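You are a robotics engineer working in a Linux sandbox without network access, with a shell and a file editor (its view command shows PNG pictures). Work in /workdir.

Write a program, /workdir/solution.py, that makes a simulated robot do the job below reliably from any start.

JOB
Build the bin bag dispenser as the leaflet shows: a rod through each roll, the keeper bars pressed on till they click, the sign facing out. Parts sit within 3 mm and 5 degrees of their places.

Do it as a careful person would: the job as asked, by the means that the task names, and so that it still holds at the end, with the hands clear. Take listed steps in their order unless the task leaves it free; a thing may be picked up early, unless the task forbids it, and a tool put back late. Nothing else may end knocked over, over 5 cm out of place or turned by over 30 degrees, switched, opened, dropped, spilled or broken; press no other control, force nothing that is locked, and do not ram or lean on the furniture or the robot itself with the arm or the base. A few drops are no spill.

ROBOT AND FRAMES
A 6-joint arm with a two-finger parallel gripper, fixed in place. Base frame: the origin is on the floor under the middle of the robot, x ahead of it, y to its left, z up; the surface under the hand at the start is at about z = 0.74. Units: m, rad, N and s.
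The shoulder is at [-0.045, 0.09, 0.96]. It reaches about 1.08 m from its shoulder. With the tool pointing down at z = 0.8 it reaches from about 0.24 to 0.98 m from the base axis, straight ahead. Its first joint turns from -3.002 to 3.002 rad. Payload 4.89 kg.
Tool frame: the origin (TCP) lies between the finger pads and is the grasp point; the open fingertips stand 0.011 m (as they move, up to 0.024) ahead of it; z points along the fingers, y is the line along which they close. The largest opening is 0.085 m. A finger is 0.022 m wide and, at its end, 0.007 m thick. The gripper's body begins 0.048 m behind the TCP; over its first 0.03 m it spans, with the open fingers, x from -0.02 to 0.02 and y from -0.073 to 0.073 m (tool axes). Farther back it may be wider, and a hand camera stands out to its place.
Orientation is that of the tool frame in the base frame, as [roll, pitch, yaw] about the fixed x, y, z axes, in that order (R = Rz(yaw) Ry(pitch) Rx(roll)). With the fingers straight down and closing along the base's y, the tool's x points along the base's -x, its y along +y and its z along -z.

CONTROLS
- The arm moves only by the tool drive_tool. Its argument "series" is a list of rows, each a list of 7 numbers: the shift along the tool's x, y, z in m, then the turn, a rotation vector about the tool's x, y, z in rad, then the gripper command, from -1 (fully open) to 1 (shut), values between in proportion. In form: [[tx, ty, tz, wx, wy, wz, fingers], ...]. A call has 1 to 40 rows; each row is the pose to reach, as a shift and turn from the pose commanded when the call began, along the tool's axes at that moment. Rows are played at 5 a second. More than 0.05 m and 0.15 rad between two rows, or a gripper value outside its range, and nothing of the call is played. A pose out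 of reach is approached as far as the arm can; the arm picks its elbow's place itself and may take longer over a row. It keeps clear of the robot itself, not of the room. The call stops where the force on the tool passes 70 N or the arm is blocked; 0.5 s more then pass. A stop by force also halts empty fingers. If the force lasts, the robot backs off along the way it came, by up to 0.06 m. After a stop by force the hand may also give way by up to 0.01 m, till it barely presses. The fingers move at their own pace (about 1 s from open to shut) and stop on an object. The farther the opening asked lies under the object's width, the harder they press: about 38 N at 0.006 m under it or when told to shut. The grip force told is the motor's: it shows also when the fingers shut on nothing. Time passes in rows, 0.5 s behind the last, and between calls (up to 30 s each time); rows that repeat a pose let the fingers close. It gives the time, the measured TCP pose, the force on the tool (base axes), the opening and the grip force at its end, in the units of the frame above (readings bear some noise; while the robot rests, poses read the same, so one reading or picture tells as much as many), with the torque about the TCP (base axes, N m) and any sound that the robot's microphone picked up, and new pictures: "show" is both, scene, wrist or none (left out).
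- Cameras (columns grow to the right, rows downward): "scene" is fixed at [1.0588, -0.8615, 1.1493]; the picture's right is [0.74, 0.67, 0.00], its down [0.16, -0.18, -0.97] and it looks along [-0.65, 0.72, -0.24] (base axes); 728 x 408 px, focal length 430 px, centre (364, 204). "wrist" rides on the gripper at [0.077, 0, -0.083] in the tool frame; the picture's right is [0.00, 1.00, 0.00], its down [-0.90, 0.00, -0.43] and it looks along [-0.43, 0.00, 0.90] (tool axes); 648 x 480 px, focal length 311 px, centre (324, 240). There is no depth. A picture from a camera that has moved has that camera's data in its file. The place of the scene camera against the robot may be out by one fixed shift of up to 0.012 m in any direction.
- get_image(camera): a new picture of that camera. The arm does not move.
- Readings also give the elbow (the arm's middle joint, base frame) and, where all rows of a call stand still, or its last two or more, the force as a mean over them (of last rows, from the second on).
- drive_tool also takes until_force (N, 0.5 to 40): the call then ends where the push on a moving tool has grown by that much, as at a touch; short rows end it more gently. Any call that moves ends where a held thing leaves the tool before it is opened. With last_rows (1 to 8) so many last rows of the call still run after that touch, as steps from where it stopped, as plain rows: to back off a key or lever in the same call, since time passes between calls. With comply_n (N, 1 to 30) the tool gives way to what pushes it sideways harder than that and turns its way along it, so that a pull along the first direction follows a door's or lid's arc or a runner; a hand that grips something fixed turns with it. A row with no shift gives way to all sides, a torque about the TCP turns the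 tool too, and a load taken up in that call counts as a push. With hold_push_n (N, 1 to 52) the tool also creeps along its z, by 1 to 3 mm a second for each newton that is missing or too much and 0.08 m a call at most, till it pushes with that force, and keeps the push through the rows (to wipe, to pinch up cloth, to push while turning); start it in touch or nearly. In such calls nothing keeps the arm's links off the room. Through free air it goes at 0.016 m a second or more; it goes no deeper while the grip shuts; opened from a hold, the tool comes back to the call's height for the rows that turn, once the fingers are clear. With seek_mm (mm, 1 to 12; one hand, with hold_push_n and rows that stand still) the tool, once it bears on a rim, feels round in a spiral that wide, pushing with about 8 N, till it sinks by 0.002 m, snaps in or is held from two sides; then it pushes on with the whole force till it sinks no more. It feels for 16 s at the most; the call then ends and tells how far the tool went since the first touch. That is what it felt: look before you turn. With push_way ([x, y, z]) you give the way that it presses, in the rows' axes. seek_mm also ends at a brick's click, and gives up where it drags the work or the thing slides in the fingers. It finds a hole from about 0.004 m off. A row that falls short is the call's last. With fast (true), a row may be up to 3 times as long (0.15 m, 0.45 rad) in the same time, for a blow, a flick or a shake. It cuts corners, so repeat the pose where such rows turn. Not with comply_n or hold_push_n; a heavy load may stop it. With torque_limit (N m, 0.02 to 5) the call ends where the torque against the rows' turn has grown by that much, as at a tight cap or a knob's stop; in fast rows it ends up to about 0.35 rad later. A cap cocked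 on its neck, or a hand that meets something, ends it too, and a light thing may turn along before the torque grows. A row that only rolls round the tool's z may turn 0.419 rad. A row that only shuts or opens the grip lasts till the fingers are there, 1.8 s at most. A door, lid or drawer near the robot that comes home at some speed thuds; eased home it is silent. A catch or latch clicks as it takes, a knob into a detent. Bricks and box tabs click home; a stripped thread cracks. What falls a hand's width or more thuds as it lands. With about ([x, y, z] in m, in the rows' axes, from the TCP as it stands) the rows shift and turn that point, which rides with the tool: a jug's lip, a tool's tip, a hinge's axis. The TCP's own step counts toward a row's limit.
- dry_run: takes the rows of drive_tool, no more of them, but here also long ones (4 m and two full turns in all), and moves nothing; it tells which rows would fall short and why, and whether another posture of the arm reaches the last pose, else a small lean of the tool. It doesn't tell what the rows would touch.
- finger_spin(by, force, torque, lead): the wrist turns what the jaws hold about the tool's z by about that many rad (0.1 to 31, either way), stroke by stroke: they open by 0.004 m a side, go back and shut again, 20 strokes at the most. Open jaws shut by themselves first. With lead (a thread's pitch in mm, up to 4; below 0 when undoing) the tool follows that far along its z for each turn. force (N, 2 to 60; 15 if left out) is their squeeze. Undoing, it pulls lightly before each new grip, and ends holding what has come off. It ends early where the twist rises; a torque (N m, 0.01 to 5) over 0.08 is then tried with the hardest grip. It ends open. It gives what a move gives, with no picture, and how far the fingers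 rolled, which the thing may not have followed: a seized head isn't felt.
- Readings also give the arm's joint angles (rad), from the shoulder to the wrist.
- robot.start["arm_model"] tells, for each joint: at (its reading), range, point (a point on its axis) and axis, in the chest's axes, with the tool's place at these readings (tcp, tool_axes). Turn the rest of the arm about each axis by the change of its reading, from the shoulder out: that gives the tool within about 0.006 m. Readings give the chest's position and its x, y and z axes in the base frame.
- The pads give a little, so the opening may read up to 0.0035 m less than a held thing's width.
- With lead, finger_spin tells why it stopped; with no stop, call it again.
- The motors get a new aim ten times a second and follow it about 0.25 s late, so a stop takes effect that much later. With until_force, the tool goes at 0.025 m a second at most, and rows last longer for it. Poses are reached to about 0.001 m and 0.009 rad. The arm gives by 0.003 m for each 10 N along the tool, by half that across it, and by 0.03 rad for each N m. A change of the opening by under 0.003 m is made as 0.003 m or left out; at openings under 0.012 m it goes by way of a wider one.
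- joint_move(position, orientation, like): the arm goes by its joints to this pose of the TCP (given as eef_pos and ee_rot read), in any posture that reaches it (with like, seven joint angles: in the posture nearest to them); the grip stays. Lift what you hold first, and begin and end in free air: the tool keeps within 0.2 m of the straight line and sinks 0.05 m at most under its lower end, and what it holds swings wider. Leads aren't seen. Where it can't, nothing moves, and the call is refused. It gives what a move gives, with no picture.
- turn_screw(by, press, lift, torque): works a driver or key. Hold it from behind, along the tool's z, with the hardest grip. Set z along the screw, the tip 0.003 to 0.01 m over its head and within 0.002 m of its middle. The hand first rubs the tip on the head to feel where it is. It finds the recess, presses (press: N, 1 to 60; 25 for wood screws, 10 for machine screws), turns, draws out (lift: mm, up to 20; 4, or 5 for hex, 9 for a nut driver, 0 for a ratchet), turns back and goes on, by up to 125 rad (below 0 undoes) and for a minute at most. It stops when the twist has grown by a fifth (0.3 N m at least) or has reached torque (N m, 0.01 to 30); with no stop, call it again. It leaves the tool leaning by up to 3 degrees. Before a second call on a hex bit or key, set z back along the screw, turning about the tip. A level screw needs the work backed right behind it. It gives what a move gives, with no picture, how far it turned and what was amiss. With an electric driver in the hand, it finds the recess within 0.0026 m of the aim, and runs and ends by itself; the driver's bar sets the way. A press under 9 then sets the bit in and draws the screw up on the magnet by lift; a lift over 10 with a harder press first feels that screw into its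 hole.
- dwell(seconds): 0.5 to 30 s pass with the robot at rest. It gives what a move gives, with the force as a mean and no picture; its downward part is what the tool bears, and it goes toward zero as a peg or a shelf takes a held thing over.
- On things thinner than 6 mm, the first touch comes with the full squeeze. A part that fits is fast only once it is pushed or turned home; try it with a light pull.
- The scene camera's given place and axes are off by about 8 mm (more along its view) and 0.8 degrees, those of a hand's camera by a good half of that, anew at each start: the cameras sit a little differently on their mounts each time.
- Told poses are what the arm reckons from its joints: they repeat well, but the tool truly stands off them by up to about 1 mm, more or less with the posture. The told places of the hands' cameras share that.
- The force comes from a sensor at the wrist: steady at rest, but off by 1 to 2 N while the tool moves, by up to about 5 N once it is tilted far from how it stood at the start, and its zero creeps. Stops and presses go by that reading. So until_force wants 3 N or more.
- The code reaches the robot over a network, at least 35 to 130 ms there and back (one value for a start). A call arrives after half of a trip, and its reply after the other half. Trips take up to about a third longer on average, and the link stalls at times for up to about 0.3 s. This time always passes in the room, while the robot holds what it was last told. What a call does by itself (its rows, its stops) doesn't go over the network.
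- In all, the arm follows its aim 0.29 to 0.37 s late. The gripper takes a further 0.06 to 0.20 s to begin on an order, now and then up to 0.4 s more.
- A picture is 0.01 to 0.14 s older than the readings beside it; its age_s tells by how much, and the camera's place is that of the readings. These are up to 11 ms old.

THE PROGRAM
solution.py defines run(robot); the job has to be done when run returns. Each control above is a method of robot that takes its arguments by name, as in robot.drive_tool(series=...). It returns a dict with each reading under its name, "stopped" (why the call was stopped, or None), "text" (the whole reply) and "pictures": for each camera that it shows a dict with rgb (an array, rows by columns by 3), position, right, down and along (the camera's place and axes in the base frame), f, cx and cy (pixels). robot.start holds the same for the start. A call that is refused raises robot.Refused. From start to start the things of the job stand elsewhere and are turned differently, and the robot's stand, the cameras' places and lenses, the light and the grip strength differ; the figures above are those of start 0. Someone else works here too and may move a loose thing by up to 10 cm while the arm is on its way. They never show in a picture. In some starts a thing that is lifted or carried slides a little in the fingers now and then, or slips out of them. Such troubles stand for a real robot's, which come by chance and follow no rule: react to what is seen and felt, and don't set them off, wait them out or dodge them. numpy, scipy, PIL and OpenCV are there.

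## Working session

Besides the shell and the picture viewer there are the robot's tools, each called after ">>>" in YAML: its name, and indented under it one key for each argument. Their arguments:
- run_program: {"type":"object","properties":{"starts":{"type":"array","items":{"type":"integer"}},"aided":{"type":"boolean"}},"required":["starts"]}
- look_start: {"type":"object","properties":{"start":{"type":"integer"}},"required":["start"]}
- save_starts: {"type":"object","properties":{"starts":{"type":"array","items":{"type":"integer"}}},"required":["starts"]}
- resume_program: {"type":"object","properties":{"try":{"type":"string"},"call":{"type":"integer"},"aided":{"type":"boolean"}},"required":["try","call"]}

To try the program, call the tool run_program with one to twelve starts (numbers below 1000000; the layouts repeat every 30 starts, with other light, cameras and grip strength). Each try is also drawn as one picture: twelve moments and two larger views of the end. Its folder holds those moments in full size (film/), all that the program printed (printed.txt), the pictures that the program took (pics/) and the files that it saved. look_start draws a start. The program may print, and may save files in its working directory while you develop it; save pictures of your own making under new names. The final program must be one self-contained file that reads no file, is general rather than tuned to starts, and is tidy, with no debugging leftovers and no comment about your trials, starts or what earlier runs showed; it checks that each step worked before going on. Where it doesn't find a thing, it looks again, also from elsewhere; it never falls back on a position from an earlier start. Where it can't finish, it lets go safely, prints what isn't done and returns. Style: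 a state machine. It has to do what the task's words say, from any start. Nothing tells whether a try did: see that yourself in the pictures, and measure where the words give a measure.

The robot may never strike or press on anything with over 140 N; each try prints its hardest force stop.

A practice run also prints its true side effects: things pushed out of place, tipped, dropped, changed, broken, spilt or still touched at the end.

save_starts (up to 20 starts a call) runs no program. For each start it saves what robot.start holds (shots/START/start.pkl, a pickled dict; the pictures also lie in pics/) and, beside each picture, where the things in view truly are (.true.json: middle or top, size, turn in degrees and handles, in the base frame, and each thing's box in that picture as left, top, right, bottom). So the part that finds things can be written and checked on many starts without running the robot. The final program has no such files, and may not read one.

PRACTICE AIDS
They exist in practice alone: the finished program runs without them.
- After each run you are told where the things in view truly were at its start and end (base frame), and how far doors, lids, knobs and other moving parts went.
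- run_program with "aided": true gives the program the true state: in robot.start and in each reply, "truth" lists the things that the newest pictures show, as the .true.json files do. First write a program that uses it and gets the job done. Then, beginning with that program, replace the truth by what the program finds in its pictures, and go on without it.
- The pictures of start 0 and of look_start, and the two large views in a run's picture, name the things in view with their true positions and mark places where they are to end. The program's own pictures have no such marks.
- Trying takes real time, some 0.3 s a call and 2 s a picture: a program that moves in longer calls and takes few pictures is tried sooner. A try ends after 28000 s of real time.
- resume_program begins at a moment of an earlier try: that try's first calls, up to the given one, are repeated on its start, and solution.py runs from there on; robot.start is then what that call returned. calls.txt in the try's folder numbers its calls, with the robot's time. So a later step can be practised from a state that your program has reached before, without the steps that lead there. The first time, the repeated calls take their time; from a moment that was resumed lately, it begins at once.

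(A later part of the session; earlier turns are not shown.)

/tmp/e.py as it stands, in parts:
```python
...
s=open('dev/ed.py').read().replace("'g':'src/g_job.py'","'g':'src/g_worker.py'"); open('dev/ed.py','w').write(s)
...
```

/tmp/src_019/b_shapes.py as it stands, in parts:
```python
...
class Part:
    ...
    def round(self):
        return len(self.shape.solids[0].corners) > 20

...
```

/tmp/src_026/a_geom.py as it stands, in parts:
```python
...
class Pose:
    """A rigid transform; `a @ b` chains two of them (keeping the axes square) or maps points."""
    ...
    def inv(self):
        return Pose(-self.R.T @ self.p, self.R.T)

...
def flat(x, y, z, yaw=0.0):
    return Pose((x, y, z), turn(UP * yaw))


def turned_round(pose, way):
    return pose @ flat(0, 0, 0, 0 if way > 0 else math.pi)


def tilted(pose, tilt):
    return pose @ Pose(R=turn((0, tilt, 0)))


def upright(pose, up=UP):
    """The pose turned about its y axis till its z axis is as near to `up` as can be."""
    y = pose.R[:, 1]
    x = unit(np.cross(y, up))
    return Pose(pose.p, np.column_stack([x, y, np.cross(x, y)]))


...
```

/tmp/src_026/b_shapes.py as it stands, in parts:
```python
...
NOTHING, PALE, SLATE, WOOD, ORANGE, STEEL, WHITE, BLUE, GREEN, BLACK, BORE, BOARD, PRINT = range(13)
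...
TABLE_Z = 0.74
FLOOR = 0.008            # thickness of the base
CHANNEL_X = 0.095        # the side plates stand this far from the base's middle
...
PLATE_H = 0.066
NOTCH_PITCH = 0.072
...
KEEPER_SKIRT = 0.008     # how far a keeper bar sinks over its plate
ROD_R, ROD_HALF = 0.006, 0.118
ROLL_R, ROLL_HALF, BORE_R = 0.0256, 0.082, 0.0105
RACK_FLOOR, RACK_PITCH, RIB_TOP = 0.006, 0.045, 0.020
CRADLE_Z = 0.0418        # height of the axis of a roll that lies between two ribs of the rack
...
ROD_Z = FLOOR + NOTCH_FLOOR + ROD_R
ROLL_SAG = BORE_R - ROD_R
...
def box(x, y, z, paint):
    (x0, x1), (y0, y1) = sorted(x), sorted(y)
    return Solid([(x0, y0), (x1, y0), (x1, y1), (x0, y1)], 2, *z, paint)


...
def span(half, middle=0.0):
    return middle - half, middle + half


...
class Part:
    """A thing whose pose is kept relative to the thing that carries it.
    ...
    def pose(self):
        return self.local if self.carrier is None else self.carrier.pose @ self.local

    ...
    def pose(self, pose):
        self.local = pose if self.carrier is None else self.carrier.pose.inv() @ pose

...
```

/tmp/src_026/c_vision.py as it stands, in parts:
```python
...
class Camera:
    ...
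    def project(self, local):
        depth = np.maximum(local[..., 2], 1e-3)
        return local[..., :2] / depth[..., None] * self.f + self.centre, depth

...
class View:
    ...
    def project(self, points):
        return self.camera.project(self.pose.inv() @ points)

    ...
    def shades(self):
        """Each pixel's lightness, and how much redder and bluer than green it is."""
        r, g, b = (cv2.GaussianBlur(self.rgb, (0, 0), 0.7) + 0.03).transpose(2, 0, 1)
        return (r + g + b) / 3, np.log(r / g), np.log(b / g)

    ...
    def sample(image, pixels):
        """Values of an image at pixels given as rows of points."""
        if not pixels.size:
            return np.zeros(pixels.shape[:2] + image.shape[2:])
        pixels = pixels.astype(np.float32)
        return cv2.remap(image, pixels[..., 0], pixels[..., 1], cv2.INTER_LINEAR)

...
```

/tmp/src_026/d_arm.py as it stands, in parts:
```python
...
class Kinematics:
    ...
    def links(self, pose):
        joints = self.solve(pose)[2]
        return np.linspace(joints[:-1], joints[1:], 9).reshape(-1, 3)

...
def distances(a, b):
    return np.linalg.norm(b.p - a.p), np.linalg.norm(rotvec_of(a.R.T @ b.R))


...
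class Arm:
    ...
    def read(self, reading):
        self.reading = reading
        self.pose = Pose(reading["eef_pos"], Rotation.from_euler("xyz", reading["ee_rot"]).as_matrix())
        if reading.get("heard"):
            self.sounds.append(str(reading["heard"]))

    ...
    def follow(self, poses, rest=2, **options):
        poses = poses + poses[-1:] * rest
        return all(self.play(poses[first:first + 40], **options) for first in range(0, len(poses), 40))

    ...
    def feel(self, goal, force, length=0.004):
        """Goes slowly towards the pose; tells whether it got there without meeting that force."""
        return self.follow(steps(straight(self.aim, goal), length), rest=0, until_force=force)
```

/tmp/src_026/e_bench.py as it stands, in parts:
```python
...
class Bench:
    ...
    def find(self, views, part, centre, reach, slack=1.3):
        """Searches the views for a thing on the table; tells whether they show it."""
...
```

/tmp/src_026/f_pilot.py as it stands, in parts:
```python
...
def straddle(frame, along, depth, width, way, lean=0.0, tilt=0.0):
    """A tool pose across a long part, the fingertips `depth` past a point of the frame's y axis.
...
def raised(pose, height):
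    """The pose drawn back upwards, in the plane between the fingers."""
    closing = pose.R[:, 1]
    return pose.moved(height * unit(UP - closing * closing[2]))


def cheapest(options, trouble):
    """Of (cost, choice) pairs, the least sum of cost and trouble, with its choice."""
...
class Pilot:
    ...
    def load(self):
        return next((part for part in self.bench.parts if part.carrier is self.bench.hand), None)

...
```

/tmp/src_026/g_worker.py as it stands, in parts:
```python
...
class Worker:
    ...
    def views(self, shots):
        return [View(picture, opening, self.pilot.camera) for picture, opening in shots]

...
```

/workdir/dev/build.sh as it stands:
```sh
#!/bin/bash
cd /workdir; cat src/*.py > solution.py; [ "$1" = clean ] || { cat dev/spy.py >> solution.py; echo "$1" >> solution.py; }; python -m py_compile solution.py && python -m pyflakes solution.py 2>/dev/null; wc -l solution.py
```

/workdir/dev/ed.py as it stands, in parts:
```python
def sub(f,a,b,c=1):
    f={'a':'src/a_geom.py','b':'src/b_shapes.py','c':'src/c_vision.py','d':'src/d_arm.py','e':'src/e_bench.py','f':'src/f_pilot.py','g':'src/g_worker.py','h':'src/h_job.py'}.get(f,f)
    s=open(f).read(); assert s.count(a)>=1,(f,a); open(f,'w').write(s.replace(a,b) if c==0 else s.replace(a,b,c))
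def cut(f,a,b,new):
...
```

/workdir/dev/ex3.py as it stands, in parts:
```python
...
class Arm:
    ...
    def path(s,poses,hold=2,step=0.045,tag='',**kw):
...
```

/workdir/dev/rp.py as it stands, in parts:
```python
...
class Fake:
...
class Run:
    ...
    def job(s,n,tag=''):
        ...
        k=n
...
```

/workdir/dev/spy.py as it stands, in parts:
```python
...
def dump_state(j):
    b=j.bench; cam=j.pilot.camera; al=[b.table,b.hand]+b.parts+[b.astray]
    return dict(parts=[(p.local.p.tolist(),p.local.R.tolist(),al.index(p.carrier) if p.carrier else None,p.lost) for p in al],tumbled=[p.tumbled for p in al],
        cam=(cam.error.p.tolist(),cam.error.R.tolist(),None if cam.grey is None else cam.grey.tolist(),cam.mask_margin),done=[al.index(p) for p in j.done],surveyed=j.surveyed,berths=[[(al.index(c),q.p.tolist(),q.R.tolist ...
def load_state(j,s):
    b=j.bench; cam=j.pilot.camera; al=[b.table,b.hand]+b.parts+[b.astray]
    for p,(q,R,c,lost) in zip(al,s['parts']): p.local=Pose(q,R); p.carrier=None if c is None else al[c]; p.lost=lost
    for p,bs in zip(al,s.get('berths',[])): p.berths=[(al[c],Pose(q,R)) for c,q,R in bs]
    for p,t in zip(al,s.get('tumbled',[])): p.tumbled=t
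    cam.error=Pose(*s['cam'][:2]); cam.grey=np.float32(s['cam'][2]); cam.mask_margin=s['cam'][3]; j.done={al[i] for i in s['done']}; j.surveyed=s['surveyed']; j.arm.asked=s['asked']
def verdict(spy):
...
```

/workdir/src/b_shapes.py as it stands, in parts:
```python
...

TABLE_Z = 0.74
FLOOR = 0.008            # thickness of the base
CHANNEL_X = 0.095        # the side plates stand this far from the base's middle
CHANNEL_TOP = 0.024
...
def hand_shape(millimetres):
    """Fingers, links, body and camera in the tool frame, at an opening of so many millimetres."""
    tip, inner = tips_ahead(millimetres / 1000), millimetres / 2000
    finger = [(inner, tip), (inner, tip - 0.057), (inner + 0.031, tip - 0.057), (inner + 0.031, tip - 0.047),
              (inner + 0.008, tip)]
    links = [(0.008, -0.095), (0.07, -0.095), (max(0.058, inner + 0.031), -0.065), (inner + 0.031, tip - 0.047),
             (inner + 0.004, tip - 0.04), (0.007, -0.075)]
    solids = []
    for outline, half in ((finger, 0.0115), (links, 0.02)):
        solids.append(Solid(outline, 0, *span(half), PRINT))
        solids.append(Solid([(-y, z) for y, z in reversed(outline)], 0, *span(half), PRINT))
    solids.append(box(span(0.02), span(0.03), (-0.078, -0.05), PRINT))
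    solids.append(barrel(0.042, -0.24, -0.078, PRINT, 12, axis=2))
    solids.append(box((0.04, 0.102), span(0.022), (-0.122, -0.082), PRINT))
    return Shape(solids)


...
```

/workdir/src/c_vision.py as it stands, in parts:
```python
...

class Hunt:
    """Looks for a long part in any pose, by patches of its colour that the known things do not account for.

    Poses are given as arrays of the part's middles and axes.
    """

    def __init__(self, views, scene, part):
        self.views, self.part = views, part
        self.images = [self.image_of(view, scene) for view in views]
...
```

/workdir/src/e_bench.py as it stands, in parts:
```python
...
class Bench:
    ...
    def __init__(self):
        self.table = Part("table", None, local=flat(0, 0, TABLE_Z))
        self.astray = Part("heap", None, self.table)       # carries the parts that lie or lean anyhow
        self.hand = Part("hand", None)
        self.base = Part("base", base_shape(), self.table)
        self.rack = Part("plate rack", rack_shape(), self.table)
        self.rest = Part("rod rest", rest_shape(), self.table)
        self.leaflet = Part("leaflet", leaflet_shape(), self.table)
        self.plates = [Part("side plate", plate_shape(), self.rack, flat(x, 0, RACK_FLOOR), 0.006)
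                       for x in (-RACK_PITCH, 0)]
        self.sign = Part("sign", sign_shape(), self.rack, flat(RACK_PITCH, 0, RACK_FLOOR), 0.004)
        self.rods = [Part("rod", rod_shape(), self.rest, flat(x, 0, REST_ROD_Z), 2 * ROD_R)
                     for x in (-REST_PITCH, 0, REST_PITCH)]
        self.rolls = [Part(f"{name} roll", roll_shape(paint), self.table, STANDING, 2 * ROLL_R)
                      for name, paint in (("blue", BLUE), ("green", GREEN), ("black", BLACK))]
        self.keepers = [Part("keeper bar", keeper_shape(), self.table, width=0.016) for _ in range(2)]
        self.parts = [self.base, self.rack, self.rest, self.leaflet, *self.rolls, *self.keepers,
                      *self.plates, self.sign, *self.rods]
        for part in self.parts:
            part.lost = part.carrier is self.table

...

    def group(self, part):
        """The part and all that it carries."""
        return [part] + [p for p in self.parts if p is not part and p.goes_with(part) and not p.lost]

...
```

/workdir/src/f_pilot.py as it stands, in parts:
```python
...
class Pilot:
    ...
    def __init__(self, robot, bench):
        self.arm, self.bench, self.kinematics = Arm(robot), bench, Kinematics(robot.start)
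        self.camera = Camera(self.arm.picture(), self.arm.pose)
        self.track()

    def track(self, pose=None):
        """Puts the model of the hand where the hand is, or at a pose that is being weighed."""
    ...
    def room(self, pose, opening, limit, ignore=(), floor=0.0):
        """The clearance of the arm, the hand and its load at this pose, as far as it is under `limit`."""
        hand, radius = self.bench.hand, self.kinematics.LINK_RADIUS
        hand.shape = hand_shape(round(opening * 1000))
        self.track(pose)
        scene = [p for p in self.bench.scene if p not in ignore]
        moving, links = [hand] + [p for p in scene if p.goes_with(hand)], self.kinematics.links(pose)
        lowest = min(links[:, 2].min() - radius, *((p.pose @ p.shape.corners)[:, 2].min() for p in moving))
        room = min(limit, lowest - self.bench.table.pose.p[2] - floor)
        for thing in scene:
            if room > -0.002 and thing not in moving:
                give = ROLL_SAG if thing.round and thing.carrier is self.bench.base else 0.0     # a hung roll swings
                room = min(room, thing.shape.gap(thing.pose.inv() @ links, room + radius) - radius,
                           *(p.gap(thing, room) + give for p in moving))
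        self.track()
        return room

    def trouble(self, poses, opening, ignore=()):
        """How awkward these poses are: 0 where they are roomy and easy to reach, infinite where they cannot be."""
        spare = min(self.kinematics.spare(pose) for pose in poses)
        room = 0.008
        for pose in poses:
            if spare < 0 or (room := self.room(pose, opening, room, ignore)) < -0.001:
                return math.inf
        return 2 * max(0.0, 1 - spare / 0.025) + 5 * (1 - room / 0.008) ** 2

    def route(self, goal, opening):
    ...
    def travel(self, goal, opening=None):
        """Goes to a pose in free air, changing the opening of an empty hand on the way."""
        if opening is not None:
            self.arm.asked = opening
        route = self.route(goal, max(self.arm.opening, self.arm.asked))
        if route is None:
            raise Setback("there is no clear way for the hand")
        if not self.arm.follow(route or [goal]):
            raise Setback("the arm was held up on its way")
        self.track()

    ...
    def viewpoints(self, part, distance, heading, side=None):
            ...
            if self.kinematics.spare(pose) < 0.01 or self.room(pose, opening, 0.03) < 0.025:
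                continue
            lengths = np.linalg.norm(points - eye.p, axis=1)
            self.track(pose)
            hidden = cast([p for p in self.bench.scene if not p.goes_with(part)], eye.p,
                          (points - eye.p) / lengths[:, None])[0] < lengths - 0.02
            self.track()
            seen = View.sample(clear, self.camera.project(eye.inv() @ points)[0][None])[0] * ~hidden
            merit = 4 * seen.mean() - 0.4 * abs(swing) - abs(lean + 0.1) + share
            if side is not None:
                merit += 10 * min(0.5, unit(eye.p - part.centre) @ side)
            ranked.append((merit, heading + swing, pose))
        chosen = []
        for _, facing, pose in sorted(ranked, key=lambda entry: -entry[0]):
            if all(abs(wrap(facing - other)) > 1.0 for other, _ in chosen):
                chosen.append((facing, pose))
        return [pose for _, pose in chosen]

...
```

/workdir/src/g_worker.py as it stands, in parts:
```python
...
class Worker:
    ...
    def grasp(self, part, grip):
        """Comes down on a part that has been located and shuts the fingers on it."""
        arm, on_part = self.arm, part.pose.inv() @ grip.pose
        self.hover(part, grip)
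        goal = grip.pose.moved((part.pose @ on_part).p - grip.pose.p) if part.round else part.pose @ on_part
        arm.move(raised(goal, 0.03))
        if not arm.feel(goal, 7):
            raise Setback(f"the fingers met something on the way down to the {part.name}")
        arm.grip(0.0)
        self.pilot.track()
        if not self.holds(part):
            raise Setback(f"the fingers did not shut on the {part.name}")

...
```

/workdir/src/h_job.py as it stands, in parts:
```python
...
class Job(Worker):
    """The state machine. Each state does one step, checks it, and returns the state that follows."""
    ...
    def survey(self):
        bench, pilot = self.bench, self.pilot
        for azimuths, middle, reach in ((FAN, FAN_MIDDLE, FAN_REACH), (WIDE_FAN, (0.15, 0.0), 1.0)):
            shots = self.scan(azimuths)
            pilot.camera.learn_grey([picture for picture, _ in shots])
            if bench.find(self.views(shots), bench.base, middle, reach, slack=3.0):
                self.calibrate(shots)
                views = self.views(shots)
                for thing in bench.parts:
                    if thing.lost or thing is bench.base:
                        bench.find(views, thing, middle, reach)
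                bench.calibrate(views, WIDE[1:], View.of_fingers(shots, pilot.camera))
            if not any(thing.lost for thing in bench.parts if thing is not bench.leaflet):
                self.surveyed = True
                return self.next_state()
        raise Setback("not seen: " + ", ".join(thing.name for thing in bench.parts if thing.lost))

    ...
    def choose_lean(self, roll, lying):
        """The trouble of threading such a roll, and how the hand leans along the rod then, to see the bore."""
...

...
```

```bash
cd /workdir; cat dev/lay.py dev/lay2.py; cat > /tmp/e6.py <<'EOF'
exec(open('dev/ed.py').read())
sub('b','''    solids.append(box((0.04, 0.102)''','''    solids.append(box((-0.059, -0.03), span(0.024), (-0.13, -0.084), PRINT))
    solids.append(box((0.04, 0.102)''')
sub('b','''TABLE_Z = 0.74
''','''TABLE_Z = 0.74
TABLE_DEPTH = 0.595      # from its front edge to the wall
''')
sub('c','''class Hunt:''','''def front_edge(views):
    """The straight line at which the dark floor gives way to the table, as a pose whose x axis points inwards."""
    def step_up(heading):
        spots = flat(0, 0, TABLE_Z, heading) @ np.stack(np.meshgrid(ahead, aside, [0.0], indexing="ij"), -1)[:, :, 0]
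        total, seen = 0.0, 20.0
        for view in views:
            pixels, depth = view.project(spots)
            light, clear = np.log(view.sample(view.shades[0], pixels) + 0.05), view.sample(view.clear, pixels) * (depth > 0.05)
            both = clear[2:] * clear[:-2]
            total, seen = total + (np.clip(light[2:] - light[:-2], -0.4, 0.4) * both).sum(1), seen + both.sum(1)
        return (total / seen).max(), ahead[(total / seen).argmax() + 1], heading

    ahead, aside = np.arange(0.15, 0.75, 0.004), np.arange(-0.6, 0.6, 0.03)
    _, distance, heading = max(map(step_up, np.radians(np.arange(0, 90, 0.5))))
    return flat(0, 0, TABLE_Z, heading) @ Pose((distance, 0, 0))


class Hunt:''')
sub('e','''        self.astray = Part(''','''        self.front = None                                   # a pose on the table's front edge, x pointing inwards
        self.astray = Part(''')
sub('e','''    def group(self, part):''','''    def inwards(self, points):
        """How far the points are behind the table's front edge; till that is found, in the table's middle."""
        return (self.front.inv() @ points)[..., 0] if self.front else np.full(np.shape(points)[:-1], TABLE_DEPTH / 2)

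    def group(self, part):''')
sub('f','''        lowest = min(links[:, 2].min() - radius, *((p.pose @ p.shape.corners)[:, 2].min() for p in moving))
        room = min(limit, lowest - self.bench.table.pose.p[2] - floor)
''','''        corners = np.vstack([p.pose @ p.shape.corners for p in moving])
        lowest = min(links[:, 2].min() - radius, corners[:, 2].min())
        farthest = max(self.bench.inwards(links).max() + radius, self.bench.inwards(corners).max())
        room = min(limit, lowest - self.bench.table.pose.p[2] - floor, TABLE_DEPTH - farthest)
''')
sub('f','''        return 2 * max(0.0, 1 - spare / 0.025) + 5 * (1 - room / 0.008) ** 2
''','''        return 2 * max(0.0, 1 - spare / 0.025) + 5 * (1 - room / 0.008) ** 2 + 4 * self.warnings(poses)

    def warnings(self, poses):
        """How often the hand has met something unforeseen on its way to poses like these."""
        return sum(any(np.less(distances(pose, mishap), (0.04, 0.2)).all() for pose in poses) for mishap in self.mishaps)
''')
sub('f','''        self.track()

    def track(''','''        self.mishaps = []
        self.track()

    def track(''')
sub('f','''        if not self.arm.follow(route or [goal]):
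''','''        if not self.arm.follow(route or [goal]):
            self.mishaps.append(goal)
''')
sub('f','''- abs(lean + 0.1) + share
''','''- abs(lean + 0.1) + share - 4 * self.warnings([pose])
''')
sub('g','''        if not arm.feel(goal, 7):
''','''        if not arm.feel(goal, 7):
            self.pilot.mishaps.append(goal)
''')
sub('h','''            if bench.find(self.views(shots), bench.base''','''            bench.front = front_edge(self.views(shots))
            if bench.find(self.views(shots), bench.base''')
sub('dev/spy.py',"asked=j.arm.asked)","asked=j.arm.asked,front=b.front and (b.front.p.tolist(),b.front.R.tolist()))")
sub('dev/spy.py',"j.arm.asked=s['asked']","j.arm.asked=s['asked']; b.front=s.get('front') and Pose(*s['front'])")
EOF
python /tmp/e6.py; dev/build.sh
```

```text
import json,pickle,numpy as np,cv2
for s in range(30):
    st=pickle.load(open(f'shots/{s}/start.pkl','rb'))
    T={}
    a=json.load(open(f'shots/{s}/pics/000_scene.true.json'))['things']
    b=json.load(open(f'shots/{s}/pics/000_wrist.true.json'))['things']
    th=a+[x for x in b if not any(y['name']==x['name'] and y['centre']==x['centre'] for y in a)]
    print('==',s,st['eef_pos'],st['ee_rot'],st['chest position'],st['pictures']['scene']['position'],st['pictures']['wrist']['f'])
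    for t in th: print('   ',t['name'],t['centre'],t['size'],t['yaw'],t['tilt'])
import json,pickle,numpy as np,cv2,sys
sys.path.insert(0,'dev')
from mont import mont
ims=[]
def load(s):
    a=json.load(open(f'shots/{s}/pics/000_scene.true.json'))['things']
    b=json.load(open(f'shots/{s}/pics/000_wrist.true.json'))['things']
    return a+[x for x in b if not any(y['name']==x['name'] and y['centre']==x['centre'] for y in a)]
if __name__=='__main__':
  for s in range(30):
    th=load(s)
    im=np.full((330,330,3),255,np.uint8)
    P=lambda x,y:(int(300-(y+0.0)*280),int(300-(x+0.05)*280))
    cv2.circle(im,P(0,0),5,(0,0,0),-1); cv2.circle(im,P(0,0),int(.98*280),(200,200,200),1)
    for t in th:
        c=t['centre'];sz=t['size'];a=np.radians(t['yaw'])
        n=t['name']
        if n=='rod': sz=[0.012,0.236]
        col={'black bag roll':(0,0,0),'green bag roll':(0,160,0),'blue bag roll':(255,0,0),'keeper bar':(0,100,255),'dispenser base':(120,120,120),'side plate':(120,60,0),'rod':(180,0,180),'dispenser leaflet':(0,200,200),'colour sign':(0,0,255)}.get(n,(200,200,150))
        R=np.array([[np.cos(a),-np.sin(a)],[np.sin(a),np.cos(a)]])
        if 'roll' in n: cv2.circle(im,P(*c[:2]),7,col,-1);continue
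        pts=[P(*(np.array(c[:2])+R@np.array([i*sz[0]/2,j*sz[1]/2]))) for i,j in((1,1),(1,-1),(-1,-1),(-1,1))]
        cv2.polylines(im,[np.array(pts)],True,col,1)
        if n in('dispenser base',): cv2.line(im,P(*c[:2]),P(*(np.array(c[:2])+R@[0,-.1])),(0,0,255),1)
    cv2.putText(im,str(s),(3,20),0,0.7,(0,0,0),2)
    ims.append(im)
  mont(ims,6,'v/a.png')
2459 solution.py
```

```bash
cd /workdir; cat > dev/layouts.py <<'EOF'
"""layouts(): {start: state after survey}, cached"""
exec(open('dev/rp.py').read())
import os,time
def build_layouts():
    out=pickle.load(open('dev/layouts.pkl','rb')) if os.path.exists('dev/layouts.pkl') else {}
    for d in sorted(glob.glob('runs/*_start*/rec.pkl'))[::-1]:
        s=int(d.split('start')[1].split('/')[0]); r=int(d[5:8])
        if s%30 in out or r<17: continue
        try:
            R=Run(f'{r}_{s}'); m=[m for m in R.models if m[1].startswith('== ') and m[0]>0][0]; j=R.job(m[0],'==')
            V=[R.view(n,j) for n in range(1,17) if R.rec[n][0]=='get_image']
            if len(V)<8 or not j.surveyed: continue
        except Exception as e: continue
        t=time.time(); j.bench.front=front_edge(V); print(s,r,j.bench.front.p.round(3),np.hypot(*j.bench.front.p[:2]).round(3),math.degrees(j.bench.front.yaw),'%.1fs'%(time.time()-t))
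        out[s%30]=(dump_state(j),[R.rec[0]])
    pickle.dump(out,open('dev/layouts.pkl','wb'))
def layout(s,_c={}):
    if not _c: _c.update(pickle.load(open('dev/layouts.pkl','rb')))
    if s is None: return sorted(_c)
    st,rec=_c[s]; j=Job(Fake(rec)); load_state(j,st); j.pilot.track(); return j
def advance(j,plates=2,rolls=0,keepers=0):
    b=j.bench
    for p,x in list(zip(b.plates,(-CHANNEL_X,CHANNEL_X)))[:plates]: p.carrier,p.local=b.base,flat(x,0,FLOOR); j.done.add(p)
    for k in range(rolls):
        r=b.rolls[k]; r.carrier,r.local=b.base,flat(0,NOTCH_PITCH*(1-k),ROD_Z-ROLL_SAG,math.pi/2); b.rods[k].carrier,b.rods[k].local=r,Pose((0,0,ROLL_SAG)); j.done.add(r)
    for k in range(keepers): q=b.keepers[k]; q.carrier,q.local=b.plates[k],Pose((0,0,PLATE_H-KEEPER_SKIRT)); j.done.add(q)
    return j
if __name__=='__main__' and sys.argv[0].endswith('layouts.py'): build_layouts()
EOF
python dev/layouts.py; cat > /tmp/t13.py <<'EOF'
exec(open('dev/layouts.py').read())
for s in layout(None):
    out=[]
    for k in (0,2):
        j=advance(layout(s),2,k); b=j.bench; roll=b.rolls[k]
        out.append([ '%4.1f/%d'%(t,l*100) for t,l in [j.choose_lean(roll,b.rack.pose@flat(-RACK_PITCH/2,sh,CRADLE_Z)) for sh in (-0.02,0,0.02)]])
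    print('%2d'%s,*out[0],'|',*out[1],flush=True)
EOF
python /tmp/t13.py
```

```text
7 26 [0.281 0.281 0.74 ] 0.398 45.0 0.5s
6 26 [0.247 0.247 0.74 ] 0.35 45.0 0.7s
5 26 [0.352 0.352 0.74 ] 0.498 45.0 0.7s
4 26 [0.284 0.284 0.74 ] 0.402 45.0 0.6s
3 26 [0.352 0.352 0.74 ] 0.498 45.0 0.8s
2 26 [0.352 0.352 0.74 ] 0.498 45.0 0.7s
11 26 [0.315 0.315 0.74 ] 0.446 45.0 0.7s
10 26 [0.281 0.281 0.74 ] 0.398 45.0 0.7s
1 26 [0.386 0.386 0.74 ] 0.546 45.0 0.7s
0 26 [0.284 0.284 0.74 ] 0.402 45.0 0.7s
21 25 [0.386 0.386 0.74 ] 0.546 45.0 0.6s
20 25 [0.247 0.247 0.74 ] 0.35 45.0 0.8s
19 25 [0.352 0.352 0.74 ] 0.498 45.0 0.7s
18 25 [0.352 0.352 0.74 ] 0.498 45.0 0.7s
17 25 [0.352 0.352 0.74 ] 0.498 45.0 0.7s
16 25 [0.352 0.352 0.74 ] 0.498 45.0 0.7s
14 25 [0.281 0.281 0.74 ] 0.398 45.0 0.7s
13 25 [0.352 0.352 0.74 ] 0.498 45.0 0.7s
9 24 [0.352 0.352 0.74 ] 0.498 45.0 0.5s
8 24 [0.247 0.247 0.74 ] 0.35 45.0 0.7s
15 24 [0.352 0.352 0.74 ] 0.498 45.0 0.6s
12 24 [0.281 0.281 0.74 ] 0.398 45.0 0.7s
 0  inf/44  inf/44  inf/44 |  inf/44  inf/44  inf/44
 1  0.0/52  0.0/52  0.0/52 |  0.0/52  0.0/52  0.0/52
 2  0.5/52  0.5/52  0.5/52 |  0.5/52  0.5/52  0.5/52
 3  0.8/52  0.4/44  0.0/52 |  0.8/52  0.4/44  0.0/52
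 4  1.4/44  0.9/52  0.8/52 |  1.4/44  0.9/52  0.8/52
 5  0.0/52  0.0/52  0.0/52 |  0.0/52  0.0/52  0.0/52
 6  inf/44  inf/44  3.3/44 |  inf/44  inf/44  3.3/44
 7  1.7/44  1.0/52  0.8/52 |  1.7/44  1.0/52  0.8/52
 8  0.3/52  0.3/52  0.3/52 |  0.3/52  0.3/52  0.3/52
 9  1.0/52  1.0/52  0.7/44 |  1.0/52  1.0/52  0.7/44
10  0.5/52  0.5/52  0.3/52 |  0.5/52  0.5/52  0.3/52
11  0.5/52  0.5/52  0.3/52 |  0.5/52  0.5/52  0.3/52
12  2.4/44  inf/44  inf/44 |  2.4/44  inf/44  inf/44
13  0.3/52  0.3/52  0.0/52 |  0.3/52  0.3/52  0.0/52
14  0.5/52  0.3/52  0.2/52 |  0.5/52  0.3/52  0.2/52
15  0.3/52  0.0/52  0.0/52 |  0.3/52  0.0/52  0.0/52
16  0.3/52  0.0/52  0.0/52 |  0.3/52  0.0/52  0.0/52
17  0.4/44  0.0/52  0.0/52 |  0.4/44  0.0/52  0.0/52
18  0.0/52  0.0/52  0.0/52 |  0.0/52  0.0/52  0.0/52
19  0.0/52  0.0/52  0.0/52 |  0.0/52  0.0/52  0.0/52
20  0.8/52  1.2/44  inf/44 |  0.8/52  1.2/44  inf/44
21  0.0/52  0.0/52  0.0/52 |  0.0/52  0.0/52  0.0/52
```

```bash
cd /workdir; cat > /tmp/t14.py <<'EOF'
exec(open('dev/layouts.py').read())
for s in (0,6,12,20):
    j=advance(layout(s),2,2); b=j.bench; roll=b.rolls[2]
    sg=np.sign(b.rack.pose.R[:,1]@b.front.R[:,0])
    print('layout',s,'rack depth %.3f'%b.inwards(b.rack.centre), sg)
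    for off,lean in ((0.036,0.44),(0.036,0.3),(0.018,0.52),(0.018,0.44),(0.0,0.52),(0.0,0.44),(0.036,0)):
        ih=straddle(Pose(), -off, 0.008, 2 * ROD_R, 1, lean).inv(); row=[]
        for sh in (-0.04,-0.02,0,0.02,0.04):
            lying=b.rack.pose@flat(-RACK_PITCH/2,sg*sh,CRADLE_Z); res=[]
            for way in (sg,-sg):
                def trouble(mouth):
                    poses = [mouth @ Pose((0, depth - ROD_HALF, 0)) @ ih.inv() for depth in (-0.02, 0.06, 0.099+off)]
                    return j.pilot.trouble(poses + [raised(poses[0], 0.04), raised(poses[-1], 0.03)], 0.02, b.group(roll))
                t,m=cheapest([(1.5*abs(t),tilted(turned_round(upright(lying),way),t)@Pose((0,-ROLL_HALF,0))) for t in np.radians(np.arange(-70,71,10))],trouble)
                res.append(t)
            row.append('%4.1f/%4.1f'%tuple(res))
        print('  ',off,lean,*row,sep='  ')
EOF
python /tmp/t14.py
```

```text
layout 0 rack depth 0.158 1.0
    0.036  0.44   inf/ inf   inf/ inf   inf/ inf   4.4/ inf   3.4/ inf
    0.036  0.3   inf/ inf   inf/ inf   3.2/ inf   2.8/ inf   2.1/ inf
    0.018  0.52   inf/ inf   inf/ inf   inf/ inf   3.3/ inf   2.9/ inf
    0.018  0.44   inf/ inf   inf/ inf   3.6/ inf   2.8/ inf   2.3/ inf
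    0.0  0.52   inf/ inf   inf/ inf   3.3/ inf   2.1/ inf   1.9/ inf
    0.0  0.44   inf/ inf   3.7/ inf   2.6/ inf   1.6/ inf   1.8/ inf
    0.036  0   1.9/ inf   1.6/ inf   1.4/ inf   0.8/ inf   0.3/ inf
layout 6 rack depth 0.201 1.0
    0.036  0.44   inf/ 0.3   inf/ inf   3.4/ inf   2.9/ inf   2.5/ inf
    0.036  0.3   3.7/ 0.3   2.9/ 0.3   1.9/ 5.4   1.8/ inf   1.3/ inf
    0.018  0.52   inf/ 0.3   inf/ inf   3.3/ inf   2.3/ inf   2.1/ inf
    0.018  0.44   inf/ 0.3   3.5/ 0.3   2.5/ inf   1.8/ inf   1.8/ inf
    0.0  0.52   inf/ 0.3   3.5/ 0.3   2.3/ inf   1.3/ inf   1.8/ inf
    0.0  0.44   3.6/ 0.3   2.6/ 0.3   1.6/ 0.4   0.9/ inf   1.8/ inf
    0.036  0   1.4/ 0.1   1.0/ 0.2   0.8/ 0.3   0.5/ 0.3   0.0/ 6.1
layout 12 rack depth 0.162 1.0
    0.036  0.44   inf/ 1.0   inf/ 2.0   inf/ inf   inf/ inf   inf/ inf
    0.036  0.3   inf/ 0.6   inf/ 0.5   inf/ 0.5   inf/ 1.3   inf/ inf
    0.018  0.52   inf/ 1.3   inf/ 2.3   inf/ inf   inf/ inf   inf/ inf
    0.018  0.44   inf/ 1.0   inf/ 0.6   inf/ 2.1   inf/ inf   inf/ inf
    0.0  0.52   inf/ 0.9   inf/ 0.8   inf/ 2.4   inf/ inf   inf/ inf
    0.0  0.44   inf/ 0.7   inf/ 0.5   inf/ 0.7   4.0/ 2.3   2.6/ inf
    0.036  0   inf/ 0.6   inf/ 0.5   3.0/ 0.6   2.2/ 0.7   1.0/ 0.8
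layout 20 rack depth 0.122 1.0
    0.036  0.44   inf/ 1.8   inf/ 0.8   inf/ 0.8   inf/ inf   inf/ inf
    0.036  0.3   inf/ 0.7   inf/ 0.5   inf/ 0.5   inf/ 7.1   inf/ inf
    0.018  0.52   inf/ 1.8   inf/ 0.8   inf/ 0.8   inf/ 2.9   inf/ inf
    0.018  0.44   inf/ 1.8   inf/ 0.8   inf/ 0.8   inf/ 1.1   inf/ inf
    0.0  0.52   inf/ 1.9   inf/ 0.9   inf/ 0.8   inf/ 0.8   inf/ 3.0
    0.0  0.44   inf/ 1.8   inf/ 0.8   inf/ 0.8   inf/ 0.8   inf/ 1.3
    0.036  0   inf/ 0.2   inf/ 0.3   inf/ 0.5   inf/ 7.1   inf/ inf
```

```bash
cd /workdir; ls; wc -l src/*.py; cat dev/build.sh; ls runs | tail -15
```

```text
__pycache__
dev
pics
runs
shots
solution.py
src
start0
v
   106 src/a_geom.py
   298 src/b_shapes.py
   534 src/c_vision.py
   166 src/d_arm.py
   218 src/e_bench.py
   180 src/f_pilot.py
   223 src/g_worker.py
   625 src/h_job.py
  2350 total
#!/bin/bash
cd /workdir; cat src/*.py > solution.py; [ "$1" = clean ] || { cat dev/spy.py >> solution.py; echo "$1" >> solution.py; }; python -m py_compile solution.py && python -m pyflakes solution.py 2>/dev/null; wc -l solution.py
025_start17
025_start18
025_start19
025_start20
025_start21
026_start0
026_start1
026_start10
026_start11
026_start2
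026_start3
026_start4
026_start5
026_start6
026_start7
```

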